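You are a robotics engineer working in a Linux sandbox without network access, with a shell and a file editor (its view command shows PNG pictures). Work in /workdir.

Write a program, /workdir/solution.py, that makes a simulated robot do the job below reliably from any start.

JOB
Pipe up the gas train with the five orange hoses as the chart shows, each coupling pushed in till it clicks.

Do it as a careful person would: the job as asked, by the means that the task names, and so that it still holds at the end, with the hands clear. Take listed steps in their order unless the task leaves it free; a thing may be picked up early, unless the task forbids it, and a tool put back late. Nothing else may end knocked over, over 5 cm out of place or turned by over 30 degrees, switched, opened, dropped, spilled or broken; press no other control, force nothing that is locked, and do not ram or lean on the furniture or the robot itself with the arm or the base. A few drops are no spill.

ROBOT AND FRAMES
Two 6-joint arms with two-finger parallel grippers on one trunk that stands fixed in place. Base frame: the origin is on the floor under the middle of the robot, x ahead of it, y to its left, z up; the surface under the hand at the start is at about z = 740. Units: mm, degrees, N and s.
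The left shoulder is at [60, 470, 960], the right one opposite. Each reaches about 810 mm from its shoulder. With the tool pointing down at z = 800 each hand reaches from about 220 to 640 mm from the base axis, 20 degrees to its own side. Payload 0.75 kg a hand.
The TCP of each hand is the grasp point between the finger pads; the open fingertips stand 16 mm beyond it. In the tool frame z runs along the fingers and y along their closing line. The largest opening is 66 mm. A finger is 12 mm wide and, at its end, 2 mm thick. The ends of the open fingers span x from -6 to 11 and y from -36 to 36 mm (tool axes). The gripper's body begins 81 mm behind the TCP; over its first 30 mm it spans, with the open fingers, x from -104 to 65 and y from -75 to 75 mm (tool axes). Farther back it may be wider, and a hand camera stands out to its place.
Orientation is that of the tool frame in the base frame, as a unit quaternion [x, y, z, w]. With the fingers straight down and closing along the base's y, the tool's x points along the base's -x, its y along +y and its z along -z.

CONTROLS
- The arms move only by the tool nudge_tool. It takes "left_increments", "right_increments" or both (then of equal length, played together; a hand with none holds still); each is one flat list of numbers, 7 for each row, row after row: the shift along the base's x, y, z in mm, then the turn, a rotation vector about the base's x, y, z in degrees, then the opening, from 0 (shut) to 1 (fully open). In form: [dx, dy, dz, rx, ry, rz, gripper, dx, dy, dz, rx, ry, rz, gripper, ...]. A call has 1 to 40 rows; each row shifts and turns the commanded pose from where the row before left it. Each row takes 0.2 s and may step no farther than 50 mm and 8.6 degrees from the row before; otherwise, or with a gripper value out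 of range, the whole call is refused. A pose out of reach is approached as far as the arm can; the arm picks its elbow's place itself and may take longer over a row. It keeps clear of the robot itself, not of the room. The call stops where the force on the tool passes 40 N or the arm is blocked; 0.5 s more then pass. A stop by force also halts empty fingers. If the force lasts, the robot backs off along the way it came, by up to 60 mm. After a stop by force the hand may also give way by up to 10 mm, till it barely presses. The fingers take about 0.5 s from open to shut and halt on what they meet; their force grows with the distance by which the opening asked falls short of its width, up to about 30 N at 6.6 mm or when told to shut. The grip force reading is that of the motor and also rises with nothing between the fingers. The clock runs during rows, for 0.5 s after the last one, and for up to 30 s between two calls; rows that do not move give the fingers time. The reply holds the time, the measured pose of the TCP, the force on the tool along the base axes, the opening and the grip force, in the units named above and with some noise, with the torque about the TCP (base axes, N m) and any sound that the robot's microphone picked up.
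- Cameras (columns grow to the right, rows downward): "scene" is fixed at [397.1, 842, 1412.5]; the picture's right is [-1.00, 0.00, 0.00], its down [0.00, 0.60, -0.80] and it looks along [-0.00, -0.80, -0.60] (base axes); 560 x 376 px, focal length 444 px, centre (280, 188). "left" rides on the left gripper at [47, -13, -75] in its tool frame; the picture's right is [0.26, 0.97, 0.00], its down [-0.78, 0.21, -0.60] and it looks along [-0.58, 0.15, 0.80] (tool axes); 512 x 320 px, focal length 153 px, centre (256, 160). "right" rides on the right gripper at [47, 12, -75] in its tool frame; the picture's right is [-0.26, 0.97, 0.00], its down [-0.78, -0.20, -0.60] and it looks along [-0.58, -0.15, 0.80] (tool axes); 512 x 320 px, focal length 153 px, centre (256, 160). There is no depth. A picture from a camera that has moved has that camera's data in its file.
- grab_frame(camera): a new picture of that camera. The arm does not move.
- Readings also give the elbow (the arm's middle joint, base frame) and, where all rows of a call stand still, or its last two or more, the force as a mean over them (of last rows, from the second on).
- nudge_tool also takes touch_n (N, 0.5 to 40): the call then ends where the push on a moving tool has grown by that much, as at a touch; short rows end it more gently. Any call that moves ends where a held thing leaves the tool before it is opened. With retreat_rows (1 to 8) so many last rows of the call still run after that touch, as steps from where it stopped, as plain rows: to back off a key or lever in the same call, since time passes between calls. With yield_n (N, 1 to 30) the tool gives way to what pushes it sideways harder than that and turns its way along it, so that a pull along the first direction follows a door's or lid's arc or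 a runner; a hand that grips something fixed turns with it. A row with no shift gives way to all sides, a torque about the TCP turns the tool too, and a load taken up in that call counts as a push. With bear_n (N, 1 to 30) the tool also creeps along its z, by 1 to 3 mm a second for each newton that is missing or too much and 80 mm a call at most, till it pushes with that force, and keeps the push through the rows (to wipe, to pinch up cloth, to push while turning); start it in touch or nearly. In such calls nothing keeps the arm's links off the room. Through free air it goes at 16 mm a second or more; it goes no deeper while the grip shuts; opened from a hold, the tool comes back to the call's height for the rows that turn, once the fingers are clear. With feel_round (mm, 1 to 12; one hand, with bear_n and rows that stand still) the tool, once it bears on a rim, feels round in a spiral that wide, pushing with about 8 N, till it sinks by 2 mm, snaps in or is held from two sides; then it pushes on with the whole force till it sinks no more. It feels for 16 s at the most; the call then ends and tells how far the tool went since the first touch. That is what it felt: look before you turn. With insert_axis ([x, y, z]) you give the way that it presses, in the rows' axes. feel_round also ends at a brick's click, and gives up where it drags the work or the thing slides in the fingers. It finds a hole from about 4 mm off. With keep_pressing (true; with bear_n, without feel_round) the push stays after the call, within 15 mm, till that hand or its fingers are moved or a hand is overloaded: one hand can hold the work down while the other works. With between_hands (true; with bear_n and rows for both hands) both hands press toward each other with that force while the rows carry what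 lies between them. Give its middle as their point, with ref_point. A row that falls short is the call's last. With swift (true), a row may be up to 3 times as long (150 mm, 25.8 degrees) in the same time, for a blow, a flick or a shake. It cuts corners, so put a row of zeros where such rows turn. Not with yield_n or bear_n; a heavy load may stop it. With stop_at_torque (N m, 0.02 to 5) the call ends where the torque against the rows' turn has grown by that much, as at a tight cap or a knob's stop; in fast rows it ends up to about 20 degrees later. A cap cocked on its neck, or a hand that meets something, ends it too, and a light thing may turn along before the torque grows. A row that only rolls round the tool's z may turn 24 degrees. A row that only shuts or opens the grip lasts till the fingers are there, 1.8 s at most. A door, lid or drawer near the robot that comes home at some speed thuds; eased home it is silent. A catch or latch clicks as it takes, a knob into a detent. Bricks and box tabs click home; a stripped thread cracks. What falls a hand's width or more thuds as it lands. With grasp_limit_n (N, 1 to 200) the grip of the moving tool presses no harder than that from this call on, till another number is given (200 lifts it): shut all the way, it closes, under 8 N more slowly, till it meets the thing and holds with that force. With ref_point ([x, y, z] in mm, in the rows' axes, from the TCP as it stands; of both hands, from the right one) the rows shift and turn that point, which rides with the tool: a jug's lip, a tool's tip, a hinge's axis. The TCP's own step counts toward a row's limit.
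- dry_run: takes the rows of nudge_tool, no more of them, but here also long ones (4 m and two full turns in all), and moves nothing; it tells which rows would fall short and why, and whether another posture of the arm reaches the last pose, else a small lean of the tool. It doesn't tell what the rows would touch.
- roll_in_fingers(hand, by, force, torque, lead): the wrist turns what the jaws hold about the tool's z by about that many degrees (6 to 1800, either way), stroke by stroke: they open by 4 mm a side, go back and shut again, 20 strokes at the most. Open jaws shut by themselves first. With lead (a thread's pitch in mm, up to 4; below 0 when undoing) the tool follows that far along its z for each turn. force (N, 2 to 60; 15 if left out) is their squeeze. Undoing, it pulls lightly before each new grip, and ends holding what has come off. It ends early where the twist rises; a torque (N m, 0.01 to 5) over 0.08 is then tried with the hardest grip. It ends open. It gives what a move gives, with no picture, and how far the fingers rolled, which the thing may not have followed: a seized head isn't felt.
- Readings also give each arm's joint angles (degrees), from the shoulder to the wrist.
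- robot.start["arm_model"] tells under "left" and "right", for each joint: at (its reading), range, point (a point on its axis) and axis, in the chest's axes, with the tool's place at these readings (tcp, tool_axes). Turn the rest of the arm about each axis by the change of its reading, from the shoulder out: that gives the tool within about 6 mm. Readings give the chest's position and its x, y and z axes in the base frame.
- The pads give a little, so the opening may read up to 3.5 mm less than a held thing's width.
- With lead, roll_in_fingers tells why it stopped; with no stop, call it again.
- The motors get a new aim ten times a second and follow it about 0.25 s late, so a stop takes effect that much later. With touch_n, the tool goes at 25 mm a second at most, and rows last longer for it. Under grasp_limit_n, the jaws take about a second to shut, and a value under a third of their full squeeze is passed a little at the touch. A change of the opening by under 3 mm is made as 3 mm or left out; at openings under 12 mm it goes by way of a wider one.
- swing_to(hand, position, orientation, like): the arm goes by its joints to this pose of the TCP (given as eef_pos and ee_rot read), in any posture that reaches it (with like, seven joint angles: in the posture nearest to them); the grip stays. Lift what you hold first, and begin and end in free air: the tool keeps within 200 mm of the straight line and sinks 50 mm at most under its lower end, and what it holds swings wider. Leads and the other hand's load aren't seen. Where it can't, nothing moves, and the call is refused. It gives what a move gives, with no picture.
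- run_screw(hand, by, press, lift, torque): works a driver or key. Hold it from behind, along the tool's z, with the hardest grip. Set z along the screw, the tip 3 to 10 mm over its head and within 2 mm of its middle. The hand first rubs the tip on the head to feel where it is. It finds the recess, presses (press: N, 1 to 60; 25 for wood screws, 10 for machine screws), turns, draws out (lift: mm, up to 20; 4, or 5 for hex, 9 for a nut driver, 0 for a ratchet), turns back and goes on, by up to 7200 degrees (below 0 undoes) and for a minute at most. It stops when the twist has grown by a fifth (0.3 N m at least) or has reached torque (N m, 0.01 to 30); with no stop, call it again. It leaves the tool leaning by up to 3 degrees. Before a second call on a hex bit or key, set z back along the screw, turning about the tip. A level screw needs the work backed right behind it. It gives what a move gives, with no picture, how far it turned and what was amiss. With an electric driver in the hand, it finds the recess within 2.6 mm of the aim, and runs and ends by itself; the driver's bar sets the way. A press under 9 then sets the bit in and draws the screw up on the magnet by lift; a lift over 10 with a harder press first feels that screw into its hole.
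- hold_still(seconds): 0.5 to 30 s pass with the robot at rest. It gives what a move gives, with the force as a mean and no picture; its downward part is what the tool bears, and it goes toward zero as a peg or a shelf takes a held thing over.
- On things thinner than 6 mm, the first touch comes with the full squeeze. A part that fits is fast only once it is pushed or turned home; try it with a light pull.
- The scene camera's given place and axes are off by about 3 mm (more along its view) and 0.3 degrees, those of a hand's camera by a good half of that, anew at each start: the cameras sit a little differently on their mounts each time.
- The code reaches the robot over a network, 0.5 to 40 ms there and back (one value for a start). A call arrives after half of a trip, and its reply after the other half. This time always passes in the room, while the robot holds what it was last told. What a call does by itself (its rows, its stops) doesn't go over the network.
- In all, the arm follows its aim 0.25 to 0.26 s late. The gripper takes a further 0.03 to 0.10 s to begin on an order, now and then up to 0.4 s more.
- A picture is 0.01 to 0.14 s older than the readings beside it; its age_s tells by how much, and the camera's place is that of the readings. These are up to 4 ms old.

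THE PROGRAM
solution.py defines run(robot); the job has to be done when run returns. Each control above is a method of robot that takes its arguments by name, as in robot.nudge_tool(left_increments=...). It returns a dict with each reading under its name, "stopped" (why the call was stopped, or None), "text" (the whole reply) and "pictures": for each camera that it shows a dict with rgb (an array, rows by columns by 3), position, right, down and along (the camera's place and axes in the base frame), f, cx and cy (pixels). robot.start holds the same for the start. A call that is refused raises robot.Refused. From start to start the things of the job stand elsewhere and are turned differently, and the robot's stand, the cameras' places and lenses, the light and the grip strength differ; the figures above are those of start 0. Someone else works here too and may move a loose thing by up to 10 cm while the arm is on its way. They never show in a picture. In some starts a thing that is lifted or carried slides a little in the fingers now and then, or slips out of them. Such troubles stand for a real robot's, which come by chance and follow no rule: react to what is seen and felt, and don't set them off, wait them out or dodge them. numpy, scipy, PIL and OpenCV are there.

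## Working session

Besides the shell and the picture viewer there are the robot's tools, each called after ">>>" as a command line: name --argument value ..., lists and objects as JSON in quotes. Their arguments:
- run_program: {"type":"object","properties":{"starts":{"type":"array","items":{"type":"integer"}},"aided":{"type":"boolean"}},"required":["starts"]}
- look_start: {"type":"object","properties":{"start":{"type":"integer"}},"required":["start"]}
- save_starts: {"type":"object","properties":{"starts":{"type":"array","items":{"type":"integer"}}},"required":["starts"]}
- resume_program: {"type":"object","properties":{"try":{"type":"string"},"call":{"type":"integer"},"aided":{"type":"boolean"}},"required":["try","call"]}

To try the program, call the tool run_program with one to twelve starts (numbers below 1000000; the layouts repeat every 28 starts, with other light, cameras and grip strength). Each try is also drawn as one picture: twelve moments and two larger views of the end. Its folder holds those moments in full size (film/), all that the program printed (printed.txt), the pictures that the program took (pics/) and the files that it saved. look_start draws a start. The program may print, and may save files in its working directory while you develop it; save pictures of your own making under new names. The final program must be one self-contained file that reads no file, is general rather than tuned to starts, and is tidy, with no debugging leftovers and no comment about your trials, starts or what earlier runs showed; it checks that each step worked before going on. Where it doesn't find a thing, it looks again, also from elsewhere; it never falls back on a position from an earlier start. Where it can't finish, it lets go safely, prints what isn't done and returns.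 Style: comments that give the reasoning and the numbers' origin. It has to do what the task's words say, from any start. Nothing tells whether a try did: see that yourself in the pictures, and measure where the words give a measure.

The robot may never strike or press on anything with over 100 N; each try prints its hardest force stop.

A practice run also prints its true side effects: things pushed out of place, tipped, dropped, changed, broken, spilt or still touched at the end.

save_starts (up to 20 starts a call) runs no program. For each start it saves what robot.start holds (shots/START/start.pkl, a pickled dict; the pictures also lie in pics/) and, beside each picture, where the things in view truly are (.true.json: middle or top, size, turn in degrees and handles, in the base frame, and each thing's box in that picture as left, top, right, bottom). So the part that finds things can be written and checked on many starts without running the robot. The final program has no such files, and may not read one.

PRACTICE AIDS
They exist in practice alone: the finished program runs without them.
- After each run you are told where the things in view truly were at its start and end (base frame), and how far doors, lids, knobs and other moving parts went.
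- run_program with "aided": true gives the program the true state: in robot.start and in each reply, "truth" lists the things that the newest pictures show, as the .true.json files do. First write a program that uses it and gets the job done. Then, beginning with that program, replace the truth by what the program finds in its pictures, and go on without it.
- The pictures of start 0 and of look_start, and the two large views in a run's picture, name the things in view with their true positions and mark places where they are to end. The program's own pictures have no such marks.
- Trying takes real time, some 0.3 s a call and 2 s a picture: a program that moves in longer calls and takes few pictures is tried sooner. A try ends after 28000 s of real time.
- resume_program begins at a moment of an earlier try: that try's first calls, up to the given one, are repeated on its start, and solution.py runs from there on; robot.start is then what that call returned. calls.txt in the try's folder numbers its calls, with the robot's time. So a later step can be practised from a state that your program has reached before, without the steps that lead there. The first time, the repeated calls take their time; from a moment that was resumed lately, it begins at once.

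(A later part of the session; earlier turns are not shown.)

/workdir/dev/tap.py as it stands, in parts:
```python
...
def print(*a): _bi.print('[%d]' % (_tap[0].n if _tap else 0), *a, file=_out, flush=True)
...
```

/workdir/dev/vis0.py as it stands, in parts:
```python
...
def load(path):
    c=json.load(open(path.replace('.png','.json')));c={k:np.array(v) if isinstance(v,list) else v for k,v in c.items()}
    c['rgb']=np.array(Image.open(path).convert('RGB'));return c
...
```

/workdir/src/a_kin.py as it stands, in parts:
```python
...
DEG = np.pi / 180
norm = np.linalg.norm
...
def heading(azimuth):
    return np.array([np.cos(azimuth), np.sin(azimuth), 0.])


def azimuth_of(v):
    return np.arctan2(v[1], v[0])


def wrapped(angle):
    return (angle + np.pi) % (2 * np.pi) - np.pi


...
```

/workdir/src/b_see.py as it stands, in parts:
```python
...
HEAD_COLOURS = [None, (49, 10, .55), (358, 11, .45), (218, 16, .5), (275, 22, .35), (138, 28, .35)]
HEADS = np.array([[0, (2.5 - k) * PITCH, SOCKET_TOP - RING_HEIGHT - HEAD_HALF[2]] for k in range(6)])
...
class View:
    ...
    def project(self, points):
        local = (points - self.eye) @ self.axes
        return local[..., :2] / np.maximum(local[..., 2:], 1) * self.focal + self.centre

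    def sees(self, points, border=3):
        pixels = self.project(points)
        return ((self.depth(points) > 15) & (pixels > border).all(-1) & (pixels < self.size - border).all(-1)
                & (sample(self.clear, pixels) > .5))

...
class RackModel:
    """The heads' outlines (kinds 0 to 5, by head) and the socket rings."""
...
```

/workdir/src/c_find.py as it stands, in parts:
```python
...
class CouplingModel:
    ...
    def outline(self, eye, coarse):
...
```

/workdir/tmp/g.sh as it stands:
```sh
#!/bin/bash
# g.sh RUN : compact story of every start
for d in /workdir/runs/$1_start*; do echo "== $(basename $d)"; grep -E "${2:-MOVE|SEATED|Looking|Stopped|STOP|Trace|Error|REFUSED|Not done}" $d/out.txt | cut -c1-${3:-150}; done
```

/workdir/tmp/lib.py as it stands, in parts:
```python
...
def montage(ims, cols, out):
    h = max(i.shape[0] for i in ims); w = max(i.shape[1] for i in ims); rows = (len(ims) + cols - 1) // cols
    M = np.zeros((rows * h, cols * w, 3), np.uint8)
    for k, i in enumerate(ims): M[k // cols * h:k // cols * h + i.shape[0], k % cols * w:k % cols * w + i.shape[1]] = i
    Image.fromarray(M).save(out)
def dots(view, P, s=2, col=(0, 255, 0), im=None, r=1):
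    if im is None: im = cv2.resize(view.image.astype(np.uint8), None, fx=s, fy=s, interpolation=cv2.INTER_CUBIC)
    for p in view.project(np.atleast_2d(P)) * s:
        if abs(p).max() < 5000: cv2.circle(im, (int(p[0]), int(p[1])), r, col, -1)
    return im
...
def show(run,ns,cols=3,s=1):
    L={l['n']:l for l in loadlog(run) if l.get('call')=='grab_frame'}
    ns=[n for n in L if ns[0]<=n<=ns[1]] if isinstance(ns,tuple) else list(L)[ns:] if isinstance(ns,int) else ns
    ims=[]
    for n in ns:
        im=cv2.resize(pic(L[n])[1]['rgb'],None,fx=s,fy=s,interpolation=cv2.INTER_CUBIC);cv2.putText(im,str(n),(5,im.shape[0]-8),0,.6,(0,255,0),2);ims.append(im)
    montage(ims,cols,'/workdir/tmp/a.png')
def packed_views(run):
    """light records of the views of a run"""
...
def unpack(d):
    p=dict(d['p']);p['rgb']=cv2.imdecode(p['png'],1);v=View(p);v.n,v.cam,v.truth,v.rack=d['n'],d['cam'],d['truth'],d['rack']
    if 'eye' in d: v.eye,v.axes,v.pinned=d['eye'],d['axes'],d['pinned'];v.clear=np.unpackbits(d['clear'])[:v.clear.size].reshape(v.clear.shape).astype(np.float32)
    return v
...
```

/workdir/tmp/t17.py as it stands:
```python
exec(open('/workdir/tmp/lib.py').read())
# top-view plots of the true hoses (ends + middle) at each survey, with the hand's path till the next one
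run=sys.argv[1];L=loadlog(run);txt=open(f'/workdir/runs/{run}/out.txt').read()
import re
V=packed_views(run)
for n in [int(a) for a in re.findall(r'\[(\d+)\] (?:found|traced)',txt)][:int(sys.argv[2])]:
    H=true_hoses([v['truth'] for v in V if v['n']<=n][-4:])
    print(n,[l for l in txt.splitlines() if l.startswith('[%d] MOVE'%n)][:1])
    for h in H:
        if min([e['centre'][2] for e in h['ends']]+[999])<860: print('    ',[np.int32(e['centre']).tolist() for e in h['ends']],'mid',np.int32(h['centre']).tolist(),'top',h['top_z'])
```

```bash
cd /workdir && cat > tmp/t25.py <<'E'
import re,glob,sys,numpy as np
exec(open('/workdir/src/a_kin.py').read())
rows=[]
for f in sorted(glob.glob('/workdir/runs/02[0-9]_start*/out.txt')):
    T=open(f).read().splitlines()
    rk=[l for l in T if ' rack [' in l]
    if not rk: continue
    for i,l in enumerate(T):
        m=re.match(r'\[(\d+)\] MOVE (\w+ \w+) +(\w+) cost \S+ \[(.*?)\] \[(.*?)\] (-?138)',l)
        if not m: continue
        c=np.array(m[4].split(),float);a=np.array(m[5].split(),float);tr=int(m[6])
        nxt=[x for x in T[i+1:] if 'traced' in x or 'MOVE' in x or 'Looking' in x][:1]
        az=[x for x in T[i+1:] if 'seat az' in x][:1]
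        if not nxt or 'traced' not in nxt[0]: continue
        d=re.search(r'q (\S+) \d+ \[(.*?)\].*dist (\d+) az (-?\d+)',nxt[0])
        e=np.array(d[2].split(),float);res=int(d[4]);top=e-heading(res*DEG)*int(d[3])
        far=c-a*364-top
        rows.append((f.split('/')[3],m[1],m[2],m[3],tr,round(azimuth_of(-a)/DEG),round(azimuth_of(far)/DEG),round(norm(far[:2])),round((c-top)[1]),int(re.search(r'az (-?\d+)',az[0])[1]),res,d[1]))
print(len(rows))
same=[r for r in rows if r[4]*r[5]>0]
print('same side',len(same),'deviation',sorted(round(wrapped((r[10]-r[4])*DEG)/DEG*np.sign(r[4])) for r in same))
for r in same:
    if abs(wrapped((r[10]-r[4])*DEG))>30*DEG: print('  S',r)
print('run n port side trail -axis natural dist dy seataz result q')
for r in rows:
    if r[4]*r[5]<0: print(r)
E
python tmp/t25.py
```

```text
138
same side 137 deviation [-74, -34, -34, -33, -33, -32, -30, -30, -30, -28, -27, -26, -25, -25, -24, -23, -23, -23, -21, -20, -20, -20, -20, -19, -19, -19, -19, -19, -18, -17, -17, -17, -17, -17, -17, -16, -16, -15, -15, -15, -15, -14, -14, -14, -14, -14, -13, -13, -13, -13, -13, -13, -12, -12, -12, -12, -12, -12, -12, -12, -12, -11, -11, -11, -11, -11, -11, -11, -11, -10, -10, -10, -10, -10, -10, -10, -10, -10, -9, -9, -9, -8, -8, -8, -7, -7, -6, -6, -6, -5, -5, -4, -4, -4, -4, -4, -4, -4, -4, -3, -3, -3, -3, -3, -2, -2, -2, -2, -2, -2, -2, -1, -1, -1, 0, 0, 0, 0, 0, 1, 2, 2, 3, 3, 4, 4, 4, 4, 4, 5, 6, 7, 8, 9, 9, 10, 14]
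  S ('022_start3', '833', 'FLASK IN', 'right', 138, 6, 61, 386, 301, 10, 64, '0.53')
  S ('022_start5', '422', 'NITROGEN OUT', 'left', -138, -73, -99, 341, 28, -40, -105, '0.93')
  S ('023_start13', '226', 'FLASK IN', 'right', 138, 127, 132, 442, 39, 60, 106, '0.90')
  S ('023_start14', '168', 'TRAP IN', 'right', 138, 84, 131, 209, -206, 40, 105, '0.68')
  S ('024_start19', '290', 'TRAP OUT', 'right', 138, 84, 106, 291, -84, 40, 104, '0.86')
  S ('024_start24', '233', 'BUBBLER IN', 'right', -138, -61, -117, 114, 226, -40, -104, '0.63')
run n port side trail -axis natural dist dy seataz result q
('024_start21', '417', 'DRYER OUT', 'right', -138, 66, -117, 82, -401, -10, 70, '0.61')
```

```bash
cd /workdir && cat > tmp/t26.py <<'E'
exec(open('/workdir/tmp/lib.py').read())
show('024_start26',(20,28),cols=2,s=1.25)
E
python tmp/t26.py; grep found runs/024_start26/out.txt | head -1;  python tmp/t17.py 024_start26 1
```

```text
[28] found [(0.93, [([346.0, -302.0, 747.0], 0.9, 0.0), ([314.0, 59.0, 748.0], 0.89, 0.0)]), (0.97, [([437.0, -229.0, 749.0], 0.88, 1.6), ([449.0, 128.0, 752.0], 0.84, 0.9)]), (0.93, [([381.0, -225.0, 746.0], 0.88, 3.1), ([497.0, 115.0, 755.0], 0.76, 10.4)]), (0.86, [([275.0, -121.0, 747.0], 0.85, 0.0), ([261.0, 243.0, 747.0], 0.82, 0.0)]), (0.53, [([432.0, -27.0, 758.0], 0.53, 17.3)])]
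28 ['[28] MOVE WASHER OUT  left cost 2.6 [260.9 242.6 747. ] [-0.1  1.  -0. ] -138 [-54.6  26.7 119.7  10.9  47.6  22.9]']
     [[259, 240, 747], [272, -123, 747]] mid [267, 59, 744] top 747.0
     [[311, 58, 747], [344, -304, 747]] mid [329, -123, 744] top 747.0
     [[429, -29, 758], [690, 95, 761]] mid [559, 29, 825] top 863.0
     [[447, 126, 750], [434, -230, 749]] mid [440, -51, 769] top 785.0
     [[497, 112, 749], [377, -226, 748]] mid [430, -54, 765] top 778.0
```

View /workdir/tmp/a.png

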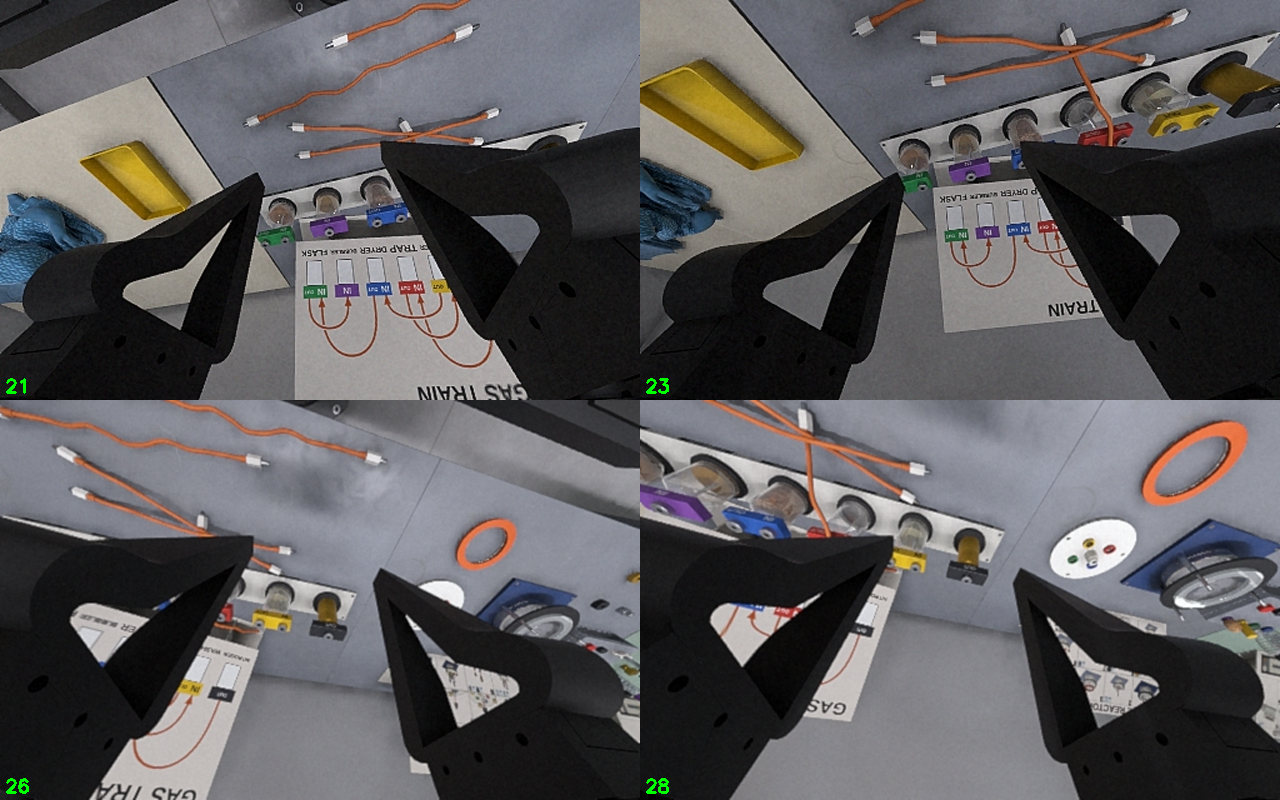

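```bash
cd /workdir && for r in 023 024; do tmp/g.sh $r 'Looking|Letting|Stopped|Trace|Error|REFUSED|MOVE None|SEATED.*False|INSPECT.*None|left in|STOP.*None' 130 | grep -v "arm was stopped"; done; grep -h "seat az" runs/02[34]_start*/out.txt | awk '{print $4}' | sort -n | uniq -c | tr '\n' ';'
```

```text
== 023_start0
[199] Looking again: the hose's loose end was not found
== 023_start10
[98] Looking again: the hose's loose end was not found
[126] Looking again: the hose's loose end was not found
[158] Looking again: the hose's loose end was not found
[186] Looking again: the hose's loose end was not found
[214] Looking again: the hose's loose end was not found
[247] Looking again: the hose's loose end was not found
== 023_start11
[369] Looking again: the hand was stopped while reaching
== 023_start12
== 023_start13
[321] Looking again: the nut is not between the fingers
[341] Looking again: the nut is not between the fingers
[390] Looking again: the stem could not be lined up
[488] Looking again: the hose's loose end was not found
[516] Looking again: the hose's loose end was not found
[547] Looking again: the hose's loose end was not found
[575] Looking again: the hose's loose end was not found
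[605] Looking again: the hose's loose end was not found
[635] Looking again: the hose's loose end was not found
== 023_start14
== 023_start2
[271] Looking again: the nut is not between the fingers
[502] Looking again: the nut is not between the fingers
== 023_start3
[138] Looking again: the coupling has come out of its socket
== 023_start6
[98] Looking again: the coupling is not where it was
== 023_start7
== 023_start8
== 023_start9
== 024_start15
== 024_start16
== 024_start17
[63] Looking again: the stem could not be lined up
[73] left in DRYER OUT None
[206] Looking again: the stem could not be lined up
[216] left in DRYER OUT None
== 024_start18
== 024_start19
== 024_start20
== 024_start21
[480] MOVE None bare left cost 2.6 [621.6  31.9 922. ] [ 0.4  0.8 -0.5] None [-45.2  53.   44.7  37.7  41.6  24.5]
[486] Looking again: the hose is not between the fingers
[488] STOP left None [] [-16.8 -17.3  37.7]
== 024_start22
[175] Looking again: the stem could not be lined up
[182] left in DRYER OUT None
== 024_start23
== 024_start24
== 024_start25
== 024_start26
      3 -70;      1 -41;     44 -40;      1 -39;      2 -30;     14 -20;      2 -19;      1 -12;      2 -11;     25 -10;      5 -9;      1 -8;      2 -1;      9 -0;     12 0;      5 1;      1 8;      3 9;     17 10;      1 11;      1 18;      2 19;     12 20;      3 21;      1 29;      2 30;      1 39;     45 40;      1 41;      5 50;      1 51;      1 59;      2 60;
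```

```bash
cd /workdir && sed -n '/^\[28\] MOVE/,/^\[64\]/p' runs/024_start17/out.txt | cut -c1-220 | tail -32; echo; grep -B22 -A2 "Looking again" runs/024_start22/out.txt | cut -c1-220 | grep -v "true held"
```

```text
[618]       true held [504.0, -206.0, 894.0] seen-true [4.2 5.8 0.4] tilt true 2 seen 0
[618]    held True 0.77 [0.77, 0.41, 0.27, 0.67, 0.66, 0.3, 0.34] [12.   0.3  6.2] slant 62.5 side -1.4
[618]    sight True [ 0.6 39.  50.3  1.5] miss [-1.2 -0.6  4.6] tilt [ 0.  -0.1] fk-seen [-0.   0.4 -1.6]
[622]    spot 3 [0. 0.] poised [-0.3  0.3  2.6] landed [-0.8 -1.1 -3.2] [-0.7 -0.9  5.8]
[623]    spot 5 [0. 0.] poised [-0.3  0.3  2.6] landed [-1.1 -1.  -6.3] [2.6 3.4 7. ]
[624]    push 8 0 [ 0.3  0.1 -1.9] [ 0.6  1.4 14.8] 
[625]    push 10 0 [ 0.2 -0.3 -2.7] [-0.3 -0.5 19.6] 
[626]    push 13 0 [ 0.4 -0.3 -5. ] [ 4.8  4.  20.8] 
[627]    push 15 0 [ 0.5 -0.1 -6.4] [ 3.7  3.5 24.6] heard: snap
[631]    standing 0.67 orange 1.00 gap 0.1
[631]       true seat [504.0, -206.0, 877.0] seen-true [5.4 6.1 0.1] tilt true 2 seen 0
[632] SEATED FLASK IN True 0.1 0
[645]    standing 0.60 orange 1.00 gap -0.1
[645] INSPECT NITROGEN OUT -0.07207625823275521
[645]    standing 0.58 orange 1.00 gap 0.0
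[645] INSPECT WASHER IN 0.030857810092697946
[645]    standing 0.48 orange 1.00 gap 0.5
[645] INSPECT WASHER OUT 0.4683850198532582
[645]    standing 0.56 orange 1.00 gap 0.3
[645] INSPECT TRAP IN 0.3274846505879623
[645]    standing 0.57 orange 1.00 gap 0.4
[645] INSPECT TRAP OUT 0.4215474744740959
[645]    standing 0.57 orange 1.00 gap -1.8
[645] INSPECT DRYER IN -1.7735447346020692
[645]    standing 0.61 orange 1.00 gap 0.2
[645] INSPECT DRYER OUT 0.1945566812328252
[645]    standing 0.53 orange 1.00 gap -0.0
[645] INSPECT BUBBLER IN -0.03707208387970695
[645]    standing 0.61 orange 1.00 gap 0.2
[645] INSPECT FLASK IN 0.16615071614216959
[645]    standing 0.55 orange 1.00 gap 0.5
[645] INSPECT FLASK OUT 0.5121826327182362

[151]    held False 0.90 [0.89, 0.38, 0.43, 0.7, 0.78, 0.19, 0.33] [ 2.3  0.3 13.7] slant 70.1 side -0.3
[151]    seat az -40 [ 55.4  47.6  71.5 -70.1  84.9 119.5] from [ 59.6  24.2 105.2  11.5  33.8 150.7]
[154]    held False 0.79 [0.8, 0.35, 0.37, 0.72, 0.72, 0.27, 0.27] [ 2.3  0.  14. ] slant 70.3 side -0.4
[156]    held False 0.84 [0.83, 0.46, 0.43, 0.73, 0.74, 0.34, 0.31] [ 2.2  0.1 14. ] slant 69.5 side -0.2
[156]    sight False [  0.3  81.  118.4   0.9] miss [ 0.9  0.4 13.3] tilt [0.6 0.4] fk-seen [-0.6  0.9 -1. ]
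[160]    held True 0.83 [0.83, 0.44, 0.41, 0.73, 0.7, 0.33, 0.28] [ 2.3  0.1 14. ] slant 69.5 side -0.2
[160]    sight False [ 0.3 84.  98.2  2.5] miss [-1.  -0.3  3.6] tilt [-0.2  0.1] fk-seen [-0.5  1.2 -1. ]
[164]    held True 0.82 [0.82, 0.46, 0.42, 0.74, 0.71, 0.41, 0.23] [ 2.3  0.1 14. ] slant 69.5 side -0.2
[164]    sight False [ 0.3 84.  91.9  1.2] miss [-0.6  0.5  3.1] tilt [0.1 0.1] fk-seen [-0.4  0.7 -0.9]
[166]    held True 0.83 [0.82, 0.41, 0.36, 0.73, 0.69, 0.39, 0.27] [ 2.3  0.1 14. ] slant 69.5 side -0.1
[166]    sight False [ 0.3 84.  94.4  1.4] miss [ 0.2 -0.7  2.8] tilt [0.2 0.1] fk-seen [-0.6  1.1 -0.9]
[170]    held True 0.80 [0.8, 0.45, 0.35, 0.72, 0.7, 0.38, 0.28] [ 2.3  0.  14. ] slant 69.5 side -0.1
[170]    sight False [ 0.3 84.  95.5  1. ] miss [-0.8  0.6  3.3] tilt [0.  0.2] fk-seen [-0.6  0.9 -0.8]
[173]    held True 0.82 [0.82, 0.46, 0.41, 0.74, 0.71, 0.38, 0.29] [ 2.3  0.1 14. ] slant 69.5 side -0.1
[173]    sight False [  0.3  84.  103.5   2.3] miss [-0.2  0.2  3.9] tilt [-0.3  0.2] fk-seen [-0.4  1.1 -0.7]
[175] Looking again: the stem could not be lined up
[182] left in DRYER OUT None
[191] found [(0.99, [([428.0, -96.0, 749.0], 0.94, 0.0), ([365.0, 260.0, 750.0], 0.89, 0.0)]), (0.93, [([363.0, -389.0, 747.0], 0.88, 0.0), ([271.0, -40.0, 748.0], 0.84, 2.0)]), (0.93, [([331.0, -192.0, 748.0], 0.87, 0.0
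```

```bash
cd /workdir && sed -n 120,367p src/b_see.py; grep "sight False" runs/02[34]_start*/out.txt | cut -c1-150 | awk '{print $1}' | cut -d: -f1 | uniq -c
```

```text
def edge_candidates(view, model, origin, axes, pivot, reach, coarse):
    """For each outline point: how it moves across its edge with the model, and the places and
    strengths of the picture's edges on the line across."""
    points, tangents, outward, kinds = model.outline((view.eye - origin) @ axes, coarse)
    points = origin + points @ axes.T
    shown = view.sees(points)
    points, tangents, outward, kinds = points[shown], tangents[shown] @ axes.T, outward[shown] @ axes.T, kinds[shown]
    pixels = view.project(points)
    along = unit(view.project(points + .1 * tangents) - pixels)
    across = along[:, ::-1] * [-1, 1]
    across *= np.sign(((view.project(points + .1 * outward) - pixels) * across).sum(1))[:, None]
    offsets = np.arange(-reach - 2, reach + 2.1, .5)
    line = pixels[:, None] + offsets[:, None] * across[:, None]
    colour = sum(sample(view.image, line + s * along[:, None]) for s in (-.8, 0, .8)) / 3
    change = colour[:, 5:-3] - colour[:, 3:-5]
    contrast = norm(change, axis=2) / (colour[:, 4:-4].mean(2) + 25)
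    before, after = np.roll(contrast, 1, 1), np.roll(contrast, -1, 1)
    peak = (contrast >= before) & (contrast > after)
    peak[:, [0, -1]] = False
    places = offsets[4:-4] + peak * .25 * (after - before) / np.maximum(2 * contrast - before - after, 1e-6)
    strength = peak * model.likely(view, kinds, line, change.sum(2)) * contrast**2 / (contrast**2 + model.FAINT**2)
    normal = across @ view.axes[:, :2].T - np.outer((across * (pixels - view.centre)).sum(1) / view.focal, view.axes[:, 2])
    normal *= (view.focal / view.depth(points))[:, None]
    return np.c_[normal, np.cross(points - pivot, normal)], places, strength, kinds


class RackModel:
    """The heads' outlines (kinds 0 to 5, by head) and the socket rings."""
    RING_FOOT, BORE, RING = 10, 20, 21  # a ring's foot lies on head number kind - RING_FOOT
    FAINT = .12  # an edge with this change of colour per pixel counts half

    def __init__(self, plugged=()):
        self.plugged = plugged

    def outline(self, eye, coarse):
        edges, inner = Outline(), HEAD_HALF - HEAD_BEVEL
        for k, centre in enumerate(HEADS):
            seen_from = eye - centre
            for axis, count in enumerate((5, 14, 4)):
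                i, j = (axis + 1) % 3, (axis + 2) % 3
                for si, sj in ((1, 1), (1, -1), (-1, 1), (-1, -1)):
                    if (seen_from[i] * si > HEAD_HALF[i]) == (seen_from[j] * sj > HEAD_HALF[j]):
                        continue  # an edge is on the outline where just one of its faces shows
                    p = np.zeros((count, 3))
                    p[:, axis] = np.linspace(-1, 1, count) * (HEAD_HALF[axis] - 3.5)
                    p[:, i], p[:, j] = si * inner[i], sj * inner[j]
                    out = unit(np.cross(np.eye(3)[axis], p - seen_from))
                    out *= np.sign(out[:, i] * si + out[:, j] * sj)[:, None]
                    edges.add(centre + p + out * HEAD_BEVEL, np.eye(3)[axis], out, k)
        angles = np.arange(16) * np.pi / 8
        radial = np.c_[np.cos(angles), np.sin(angles), 0 * angles]
        tangent = np.cross(UP, radial)
        for name, centre in ({} if coarse else PORTS).items():
            seen_from = eye - centre
            toward = level(seen_from)
            front, free = radial @ toward, name not in self.plugged
            edges.add(centre + radial * BORE_RADIUS, tangent, radial, self.BORE, free and seen_from[2] > .2 * norm(seen_from))
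            edges.add(centre + radial * RING_RADIUS - UP * RING_HEIGHT, tangent, radial,
                      self.RING_FOOT + VESSELS.index(name.split()[0]), (front > .2) & (seen_from[2] > 0))
            edges.add(centre + radial * (RING_RADIUS - .3) - UP * .3, tangent, radial, self.RING,
                      (front < -.1) & (free and seen_from[2] > 0))
            sine = min(RING_RADIUS / norm(seen_from[:2]), 1)
            for s in (1, -1):
                out = s * np.cross(UP, toward) * np.sqrt(1 - sine**2) + toward * sine
                edges.add(centre + out * RING_RADIUS - np.outer([.25, .45, .65, .85], UP) * RING_HEIGHT, UP, out, self.RING)
        arrays = edges.arrays()
        shown = ~self.hidden(eye, arrays[0])
        return [a[shown] for a in arrays]

    @staticmethod
    def hidden(eye, points):
        """Which points have a head or a ring between them and the eye."""
        sight = eye - points
        sight[abs(sight) < 1e-6] = 1e-6
        near, far = [(HEADS[:, None] + s * (HEAD_HALF - 1) - points) / sight for s in (-1, 1)]
        enter, leave = np.minimum(near, far).max(2), np.maximum(near, far).min(2)
        by_head = ((leave > enter) & (enter > 0) & (enter < 1)).any(0)
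        off = points[:, :2] - np.array(list(PORTS.values()))[:, None, :2]
        length = (sight[:, :2]**2).sum(1)
        nearest = -(off * sight[:, :2]).sum(2) / length
        half = np.sqrt(np.maximum((RING_RADIUS + .7)**2 - ((off + nearest[..., None] * sight[:, :2])**2).sum(2), 0) / length)
        low, high = np.sort([(z - points[:, 2]) / sight[:, 2] for z in (SOCKET_TOP - RING_HEIGHT, SOCKET_TOP + .7)], 0)
        enter, leave = np.maximum(nearest - half, low), np.minimum(nearest + half, high)
        return by_head | ((leave > enter) & (enter > 0) & (norm(off, axis=2) > RING_RADIUS + 1)).any(0)

    def likely(self, view, kinds, line, brightening):
        """A head's edge has its colour on one side only; black, and a bore, are the darker side."""
        colour = np.zeros(line.shape[:2])
        for k, mask in enumerate(view.heads):
            rows = (kinds == k) | (kinds == self.RING_FOOT + k)
            colour[rows] = sample(mask, line[rows])
        inside, outside, kinds = colour[:, :-8], colour[:, 8:], kinds[:, None]
        return np.select([kinds == 0, kinds < self.RING_FOOT, kinds == self.RING_FOOT, kinds < self.BORE, kinds == self.BORE],
                         [inside * (brightening > 0), inside * (1 - outside), outside * (brightening < 0),
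                          outside * (1 - inside), brightening > 0], 1.)


def head_points():
    """Points on the top and front of each head, shape (6, n, 3)."""
    top = [[x, y, HEAD_HALF[2]] for x in (-12, 12) for y in (-32, -16, 0, 16, 32)]
    front = [[-HEAD_HALF[0], y, 0] for y in (-32, 0, 32)]
    return HEADS[:, None] + np.array(top + front)


def find_rack(views):
    """The rack's origin and axes that put the most heads on their colours.

    The chart's labels have the same colours but not the heads' spacing. The masks are widened by
    the 12 mm or so that an uncalibrated hand camera errs by.
    """
    step, best = 4., (-1,)
    xs, ys = np.arange(300, 801, step), np.arange(-750, 751, step)
    grid = np.stack(np.broadcast_arrays(xs[:, None], ys, SOCKET_TOP - RING_HEIGHT - 3), -1)
    maps = np.zeros((5,) + grid.shape[:2], np.float32)
    for view in views:
        pixels, shown = view.project(grid), view.sees(grid)
        for k in range(5):
            mask = sample(view.heads[k + 1], pixels) * shown
            inside = cv2.blur(mask, (17, 9))
            maps[k] += cv2.GaussianBlur(np.clip(inside - 1.3 * cv2.blur(mask, (41, 33)), 0, .4), (0, 0), 2) / .4
    for yaw in np.arange(-30, 31, 1.5) * DEG:
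        total = 0
        for k in range(5):
            dx, dy = about(2, yaw)[:2, 1] * HEADS[k + 1, 1] / step
            total = total + np.sqrt(cv2.warpAffine(maps[k], np.array([[1, 0, -dy], [0, 1, -dx]]), maps[k].shape[::-1]))
        i, j = np.unravel_index(total.argmax(), total.shape)
        best = max(best, (total[i, j], xs[i], ys[j], yaw))
    return np.array([best[1], best[2], 0.]), about(2, best[3])


def rough_turn(view, origin, axes):
    """The turn of the rack about the camera, up to 9 degrees a way, that best puts the coloured
    heads on their colours and the gaps between them off these."""
    heads = origin + head_points()[1:] @ axes.T
    around = origin + (HEADS[1:, None] + [[0, 52, 0], [0, -52, 0], [32, 0, 14], [-30, 0, -12]]) @ axes.T
    masks = [cv2.GaussianBlur(mask, (0, 0), 2) for mask in view.heads[1:]]
    best = np.zeros(3)
    for span, step in ((9, 1.5), (1, .5)):
        ticks = np.arange(-span, span + .1, step) * DEG
        turns = best + np.stack(np.meshgrid(ticks, ticks, ticks), -1).reshape(-1, 3)
        spins, score = turn(turns).transpose(0, 2, 1), -(norm(turns, axis=1) / (15 * DEG))**2
        for mask, on, off in zip(masks, heads, around):
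            for points, weight in ((on, 1), (off, -.5)):
                score += weight * sample(mask, view.project(view.eye + (points - view.eye) @ spins)).mean(1)
        best = turns[score.argmax()]
    return best


# ---------------------------------------------------------------- calibration

# One finger's hull in tool axes, y counted outward from its pad; measured from its silhouettes.
FINGER = np.array([[-6, .5, 16], [9.5, .5, 16], [9.5, 3, 16], [16, 22, -27], [20, 37, -36], [22, 38, -50],
                   [24, 36, -68], [15, 5, -68], [-20, 7, -60]])


class Calibration:
    """A Kalman filter for where the rack stands and how each arm truly sits.

    The motors' readings miss the hand by degrees, but nearly all of that is a fixed offset on each
    joint, and the rest the camera's seat. Every picture of the rack refines these.
    State: the rack's shift and turn (6), then for each arm its joint offsets (6) and its camera's
    shift and turn in tool axes (6).
    """
    FIRST = {"left": 6, "right": 18}
    SCATTER = np.diag([.4] * 3 + [.12 * DEG] * 3)**2  # what changes from posture to posture

    def __init__(self, start):
        self.mounts = {}
        for side in self.FIRST:
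            view = View(start["pictures"][side])
            tool = Rotation.from_quat(start[side + "_ee_rot"]).as_matrix()
            self.mounts[side] = (view.eye - start[side + "_eef_pos"]) @ tool, tool.T @ view.axes
        self.begin(np.zeros(3), np.eye(3))

    def begin(self, origin, axes):
        self.guess, self.state = (origin, axes), np.zeros(30)
        arm = [*np.array([.7, .5, .5, 2.5, 2.5, 2.5]) * DEG, 1.5, 1.5, 1.5, *[.2 * DEG] * 3]
        self.cov = np.diag([30, 30, .01, 1e-4, 1e-4, 4 * DEG] + arm + arm)**2

    def rack(self):
        return self.guess[0] + self.state[:3], about(2, self.state[5]) @ self.guess[1]

    def offsets(self, side):
        return self.state[self.FIRST[side]:][:6]

    def mount(self, side):
        """The camera's place and axes in tool axes."""
        seat = self.state[self.FIRST[side] + 6:][:6]
        return self.mounts[side][0] + seat[:3], turn(seat[3:]) @ self.mounts[side][1]

    def adopt(self, view, side, q, width):
        """Note which hand took a fresh picture, at which read joint angles, and what its fingers hide."""
        tool = view.axes @ self.mounts[side][1].T
        view.side, view.q = side, follow(side, q, view.eye - tool @ self.mounts[side][0], tool, 2.)
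        view.eye, view.axes = self.mount(side)
        hidden = np.zeros(view.size[::-1], np.uint8)
        for s in (1, -1):
            corners = view.project((FINGER + [0, width / 2, 0]) * [1, s, 1])
            cv2.fillConvexPoly(hidden, cv2.convexHull(corners.round().astype(np.int32)), 1)
        view.clear = 1 - hidden.astype(np.float32)
        self.place(view)

    def place(self, view):
        """Put the view's camera where the filter expects it."""
        tcp, tool = forward(view.side, view.q + self.offsets(view.side))
        eye, axes = self.mount(view.side)
        view.eye, view.axes = tcp + tool @ eye, tool @ axes

    def tool_pose(self, view):
        eye, axes = self.mount(view.side)
        tool = view.axes @ axes.T
        return view.eye - tool @ eye, tool

    def effect(self, view):
        """How the state moves the rack as this camera sees it: shift and turn about the eye."""
        first, q = self.FIRST[view.side], view.q + self.offsets(view.side)
        effect = np.zeros((6, 30))
        effect[:, :6] = np.eye(6)
        effect[:3, 5] = np.cross(UP, view.eye - self.rack()[0])
        effect[:, first:first + 6] = -jacobian(view.side, q, view.eye)
        effect[:, first + 6:first + 12] = -np.kron(np.eye(2), forward(view.side, q)[1])
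        return effect

    def update(self, view, plugged=()):
        """Fit the rack in a view, learn from it and correct the view's pose. False if not seen."""
        self.place(view)
        effect, (origin, axes) = self.effect(view), self.rack()
        expected = effect @ self.cov @ effect.T + self.SCATTER
        schedule, first = [(4, 1.5), (3, .8), (2, .5)], np.zeros(6)
        if np.trace(expected[3:, 3:]) > (1.2 * DEG)**2 or np.trace(expected[:3, :3]) > 6**2:
            first[3:] = rough_turn(view, origin, axes)
            schedule = [(14, 7), (10, 4), (8, 3)] + schedule
        else:
            schedule = [(6, 2.5)] + schedule
        x, information, kinds, found = fit_edges([view], RackModel(plugged), origin, axes, view.eye,
                                                 expected, schedule, first)
        hold, heads = np.linalg.inv(expected), found[kinds < 6]
        view.fit = heads.mean() if len(heads) else 0, len(heads), found.sum(), x @ hold @ x #D
        if len(heads) < 8 or heads.mean() < .36 or found.sum() < 20 or x @ hold @ x > 40:
            return False
        gain = self.cov @ effect.T @ hold
        self.state = self.state + gain @ x
        self.cov = self.cov - gain @ (expected - np.linalg.inv(hold + information)) @ gain.T
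        seen_at, seen_axes = view.eye + x[:3] + turn(x[3:]) @ (origin - view.eye), turn(x[3:]) @ axes
        origin, axes = self.rack()
        view.eye, view.axes = origin + axes @ (seen_axes.T @ (view.eye - seen_at)), axes @ seen_axes.T @ view.axes
        return True
     12 runs/024_start17/out.txt
      1 runs/024_start19/out.txt
      6 runs/024_start22/out.txt
```

```bash
cd /workdir && cat > tmp/t26.py <<'E'
exec(open('/workdir/tmp/lib.py').read())
ims=[]
for run,n in (('024_start22',164),('024_start17',55)):
    V=[v for v in packed_views(run) if v['n']>=n][:1];v=unpack(V[0])
    o,R=v.rack; P=RackModel(set()).outline((v.eye-o)@R,False)[0]@R.T+o
    ims.append(dots(v,P[v.sees(P)],s=2,r=1)); print(v.n,v.pinned)
montage(ims,1,'/workdir/tmp/a.png')
E
python tmp/t26.py
```

```text
164 False
55 False
```

View /workdir/tmp/a.png

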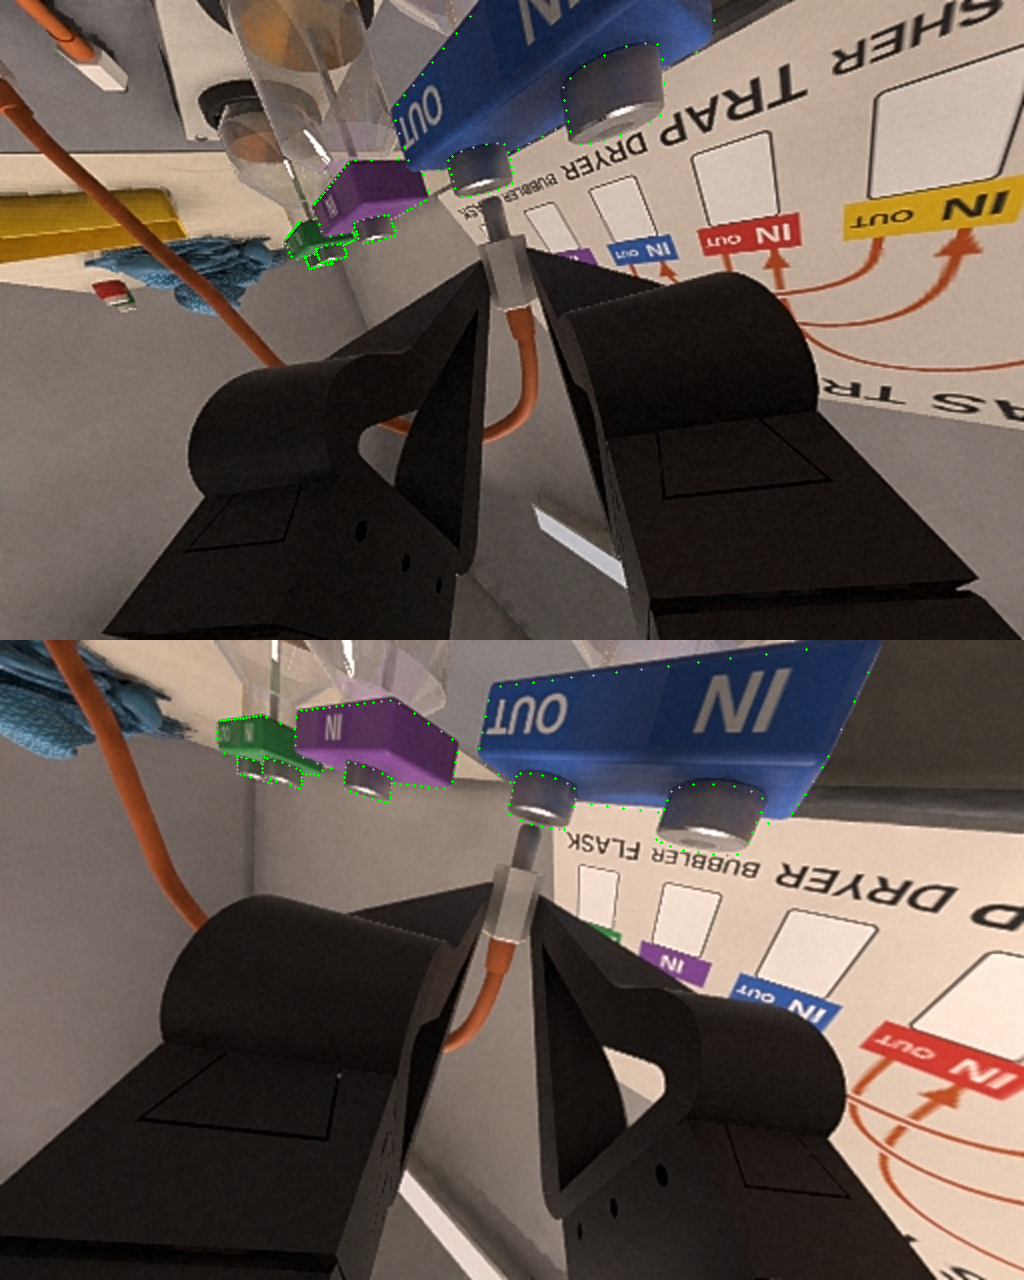

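```bash
cd /workdir && cat > tmp/t27.py <<'E'
exec(open('/workdir/tmp/lib.py').read())
for run in sorted(glob.glob('/workdir/runs/02[34]_start*')):
    run=os.path.basename(run);V=[v for v in packed_views(run) if 'eye' in v and v['cam']!='scene']
    out=[]
    for cam in ('left','right'):
        H=[[] for k in range(6)]
        for d in [v for v in V if v['cam']==cam][::3]:
            v=unpack(d);o,R=v.rack
            hsv=cv2.cvtColor(cv2.GaussianBlur(v.image,(0,0),.7)/255,cv2.COLOR_RGB2HSV)
            for k in range(1,6):
                P=o+(HEADS[k]+np.array([[-16,y,z] for y in (-6,0,6) for z in (-4,0,4)]))@R.T
                if v.sees(P).all() and norm(P[0]-v.eye)<260 and (v.eye-P[0])[0]<-40:
                    px=v.project(P).astype(int);h=hsv[px[:,1],px[:,0]];h[:,0]=(h[:,0]-HEAD_COLOURS[k][0]+180)%360-180;H[k].append(np.median(h,0))
        out.append(' '.join('%4.0f/%.2f'%tuple(np.median(H[k],0)[:2]) if H[k] else '   -/ -  ' for k in range(1,6)))
    print(run[4:].ljust(8),'|'.join(out),'unpinned',sum(not v['pinned'] for v in V),len(V))
print(HEAD_COLOURS)
E
python tmp/t27.py
```

```text
start0     -4/0.79    3/0.71    5/0.68    1/0.35    -/ -  |   -/ -      -/ -      4/0.68   -4/0.34    1/0.59 unpinned 25 155
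start10    -6/0.84    -/ -      -/ -      -/ -      -/ -  |  -6/0.87   13/0.76    4/0.64    -/ -      -/ -   unpinned 4 72
start11    -4/0.78    3/0.67    5/0.69   -4/0.33  -21/0.38|   -/ -      -/ -      -/ -    -10/0.34    4/0.60 unpinned 39 155
start12    -6/0.78    -/ -      -/ -      -/ -      -/ -  |  -7/0.81    5/0.75    4/0.65   12/0.35   -7/0.53 unpinned 31 142
start13    -6/0.78    4/0.67    -/ -      -/ -      -/ -  |   -/ -      -/ -      6/0.67   -3/0.38   70/0.30 unpinned 37 182
start14    -4/0.79    3/0.71    -/ -      -/ -      -/ -  |  -3/0.73    2/0.68    4/0.71   -6/0.34    2/0.55 unpinned 33 145
start2     -0/0.76    2/0.65    4/0.71  -18/0.36    -/ -  |   -/ -      5/0.73    2/0.67   -8/0.34    0/0.61 unpinned 44 158
start3      2/0.75    1/0.63    -/ -      -/ -      -/ -  |  -2/0.79    2/0.68    5/0.70  -10/0.35    5/0.60 unpinned 42 170
start6     -9/0.84    6/0.75    4/0.62   39/0.22  -36/0.46|   -/ -      4/0.64    4/0.65    9/0.30   -5/0.54 unpinned 52 155
start7     -3/0.79    2/0.64    -/ -      -/ -      -/ -  |  -3/0.76    1/0.66    5/0.71   -8/0.37    5/0.56 unpinned 27 143
start8     -6/0.83    5/0.71    -/ -      -/ -      -/ -  |   -/ -      4/0.74    4/0.68    3/0.28  -10/0.49 unpinned 40 139
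start9     -3/0.77    3/0.65    4/0.70   -6/0.28    -/ -  |   -/ -      4/0.63   74/0.39   -0/0.37   -3/0.52 unpinned 39 141
start15    -6/0.82    5/0.71    3/0.66    9/0.34    -/ -  |   -/ -      -/ -      5/0.63    5/0.37   -3/0.57 unpinned 32 143
start16    -3/0.80    4/0.72    -/ -      -/ -      -/ -  |  -4/0.78    4/0.70    4/0.69    1/0.36   -3/0.58 unpinned 27 140
start17    -8/0.84    6/0.76    4/0.60   34/0.30    -/ -  |   -/ -      5/0.68    3/0.66    6/0.31   -4/0.57 unpinned 63 172
start18    -2/0.78    4/0.69    -/ -      -/ -      -/ -  |  -3/0.83    4/0.72    3/0.70    0/0.26   -1/0.59 unpinned 34 140
start19    -5/0.80    4/0.72    -/ -      -/ -      -/ -  |  -5/0.75    4/0.72    5/0.66    2/0.34   -4/0.55 unpinned 38 150
start20    -2/0.74    0/0.66    -/ -      -/ -      -/ -  |   -/ -     -0/0.64    5/0.72  -15/0.46    9/0.58 unpinned 35 142
start21    -1/0.76    2/0.66    4/0.72    -/ -      -/ -  |   -/ -      -/ -      5/0.68  -12/0.33    4/0.61 unpinned 35 128
start22    -6/0.83    6/0.75    -/ -      -/ -      -/ -  |  -9/0.79    6/0.78    4/0.62   31/0.29  -11/0.52 unpinned 49 156
start23    -4/0.80    4/0.70    5/0.64    -/ -      -/ -  |   -/ -      -/ -      5/0.64    8/0.28   -0/0.56 unpinned 32 142
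start24    -7/0.84    5/0.75   84/0.58    -/ -      -/ -  |  -7/0.86    5/0.75    5/0.66   18/0.28  -16/0.46 unpinned 39 142
start25    -2/0.78    4/0.70    -/ -      -/ -      -/ -  |  -6/0.83    3/0.72    5/0.67    7/0.33   -2/0.56 unpinned 30 141
start26    -4/0.81    4/0.69    -/ -      -/ -      -/ -  |  -5/0.62    4/0.70    5/0.68   -3/0.34    1/0.60 unpinned 15 70
[None, (49, 10, 0.55), (358, 11, 0.45), (218, 16, 0.5), (275, 22, 0.35), (138, 28, 0.35)]
```

```bash
cd /workdir && cat > tmp/t28.py <<'E'
exec(open('/workdir/tmp/lib.py').read())
def cast(im):
    p=cv2.resize(im,None,fx=.25,fy=.25,interpolation=cv2.INTER_AREA).reshape(-1,3).astype(float)
    p=p[(p.min(1)>70)&(p.max(1)<245)]
    return np.median(p/p[:,1:2],0)[[0,2]]
rows=[]
for run in sorted(glob.glob('/workdir/runs/02[34]_start*')):
    run=os.path.basename(run);V=[v for v in packed_views(run) if 'eye' in v and v['cam']!='scene']
    s=int(run.split('start')[1]);st=pickle.load(open(f'/workdir/shots/{s}/start.pkl','rb'))
    out=[]
    for cam in ('left','right'):
        H=[];C=[];W=[]
        for d in [v for v in V if v['cam']==cam][::2]:
            v=unpack(d);o,R=v.rack;C.append(cast(v.image))
            P=o+(HEADS[4]+np.array([[-16,y,z] for y in (-28,-22,22,28) for z in (-4,0,4)]))@R.T
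            if v.sees(P).all() and norm(P[0]-v.eye)<400 and (v.eye-P[0])[0]<-40:
                px=v.project(P).astype(int);H.append(np.median(v.image[px[:,1],px[:,0]],0))
        H=np.median(H,0) if H else np.ones(3)
        hsv=cv2.cvtColor(np.float32([[H/255]]),cv2.COLOR_RGB2HSV)[0,0]
        out.append('start %s all %s sd %s purple %s hue %3.0f/%.2f'%(cast(st['pictures'][cam]['rgb']),np.median(C,0),np.std(C,0)[:1],(H/H[1])[[0,2]],hsv[0],hsv[1]))
    print(run[9:].ljust(3),' | '.join(out))
E
python tmp/t28.py
```

```text
0   start [1.01 1.06] all [1.02 1.04] sd [0.01] purple [1.66 2.11] hue 276/0.53 | start [1.   1.03] all [1.   1.02] sd [0.01] purple [1.61 2.11] hue 273/0.53
10  start [1.05 0.98] all [1.05 0.97] sd [0.01] purple [1. 1.] hue   0/0.00 | start [1.09 0.95] all [1.08 0.96] sd [0.01] purple [1.77 1.95] hue 289/0.49
11  start [1.   1.05] all [1.01 1.03] sd [0.01] purple [1.58 2.03] hue 274/0.51 | start [0.98 1.06] all [0.99 1.04] sd [0.01] purple [1.55 2.12] hue 270/0.53
12  start [1.01 1.05] all [1.01 1.02] sd [0.02] purple [1. 1.] hue   0/0.00 | start [1.07 0.99] all [1.07 0.97] sd [0.02] purple [1.72 2.02] hue 282/0.51
13  start [1.03 1.04] all [1.04 1.03] sd [0.01] purple [1.67 2.05] hue 278/0.51 | start [1.01 1.05] all [1.02 1.03] sd [0.01] purple [1.64 2.23] hue 271/0.55
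14  start [1.01 1.08] all [1.02 1.05] sd [0.01] purple [1. 1.] hue   0/0.00 | start [1.01 1.03] all [1.   1.05] sd [0.02] purple [1.57 2.18] hue 269/0.54
2   start [0.93 1.09] all [0.94 1.08] sd [0.01] purple [1.46 2.09] hue 265/0.52 | start [0.97 1.01] all [0.98 1.  ] sd [0.01] purple [1.5  1.99] hue 271/0.50
3   start [0.91 1.14] all [0.92 1.11] sd [0.01] purple [1. 1.] hue   0/0.00 | start [0.99 1.06] all [0.99 1.07] sd [0.01] purple [1.49 2.05] hue 268/0.51
6   start [1.1  0.96] all [1.11 0.95] sd [0.01] purple [1.75 1.82] hue 294/0.45 | start [1.05 0.98] all [1.05 0.98] sd [0.01] purple [1.64 1.93] hue 281/0.48
7   start [0.98 1.12] all [0.98 1.1 ] sd [0.01] purple [1.58 2.24] hue 268/0.55 | start [1.  1.1] all [1.   1.09] sd [0.01] purple [1.56 2.18] hue 268/0.54
8   start [1.03 1.03] all [1.03 1.02] sd [0.01] purple [1. 1.] hue   0/0.00 | start [1.02 0.99] all [1.02 1.  ] sd [0.01] purple [1.62 2.05] hue 276/0.51
9   start [0.97 1.06] all [0.98 1.04] sd [0.01] purple [1.48 1.88] hue 273/0.47 | start [1.01 1.02] all [1.01 1.  ] sd [0.01] purple [1.57 1.98] hue 275/0.50
15  start [1.03 1.  ] all [1.03 0.99] sd [0.01] purple [1.57 1.88] hue 279/0.47 | start [1.04 0.99] all [1.04 0.97] sd [0.01] purple [1.62 1.9 ] hue 281/0.47
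16  start [0.98 1.06] all [0.98 1.03] sd [0.01] purple [1. 1.] hue   0/0.00 | start [1.01 1.01] all [1.01 1.  ] sd [0.02] purple [1.68 2.13] hue 276/0.53
17  start [1.1  0.93] all [1.11 0.93] sd [0.02] purple [1.67 1.67] hue 300/0.40 | start [1.02 0.97] all [1.02 0.97] sd [0.01] purple [1.61 1.96] hue 278/0.49
18  start [0.95 1.07] all [0.97 1.04] sd [0.01] purple [1. 1.] hue   0/0.00 | start [1.01 1.  ] all [1.01 1.01] sd [0.02] purple [1.67 2.11] hue 276/0.52
19  start [1.01 1.04] all [1.02 1.02] sd [0.01] purple [1. 1.] hue   0/0.00 | start [1.03 1.01] all [1.03 1.  ] sd [0.01] purple [1.6  1.94] hue 279/0.48
20  start [0.96 1.15] all [0.96 1.13] sd [0.01] purple [1. 1.] hue   0/0.00 | start [0.96 1.11] all [0.96 1.11] sd [0.01] purple [1.48 2.25] hue 263/0.56
21  start [0.94 1.1 ] all [0.95 1.08] sd [0.01] purple [1.46 1.98] hue 268/0.50 | start [0.98 1.06] all [0.98 1.05] sd [0.01] purple [1.52 2.11] hue 268/0.53
22  start [1.05 0.97] all [1.05 0.96] sd [0.01] purple [1. 1.] hue   0/0.00 | start [1.11 0.93] all [1.11 0.93] sd [0.01] purple [1.77 1.81] hue 297/0.45
23  start [1.02 1.04] all [1.02 1.02] sd [0.01] purple [1.55 1.9 ] hue 277/0.47 | start [1.04 1.02] all [1.04 1.01] sd [0.01] purple [1.64 2.09] hue 275/0.52
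24  start [1.07 1.01] all [1.08 1.  ] sd [0.02] purple [1.51 1.54] hue 297/0.35 | start [1.08 0.96] all [1.08 0.96] sd [0.02] purple [1.73 1.94] hue 286/0.48
25  start [0.98 1.07] all [0.99 1.05] sd [0.01] purple [1. 1.] hue   0/0.00 | start [1.06 1.01] all [1.06 1.02] sd [0.01] purple [1.7  2.13] hue 277/0.53
26  start [0.99 1.06] all [1.   1.04] sd [0.01] purple [1. 1.] hue   0/0.00 | start [1.01 1.04] all [1.   1.03] sd [0.01] purple [1.62 2.15] hue 272/0.53
```

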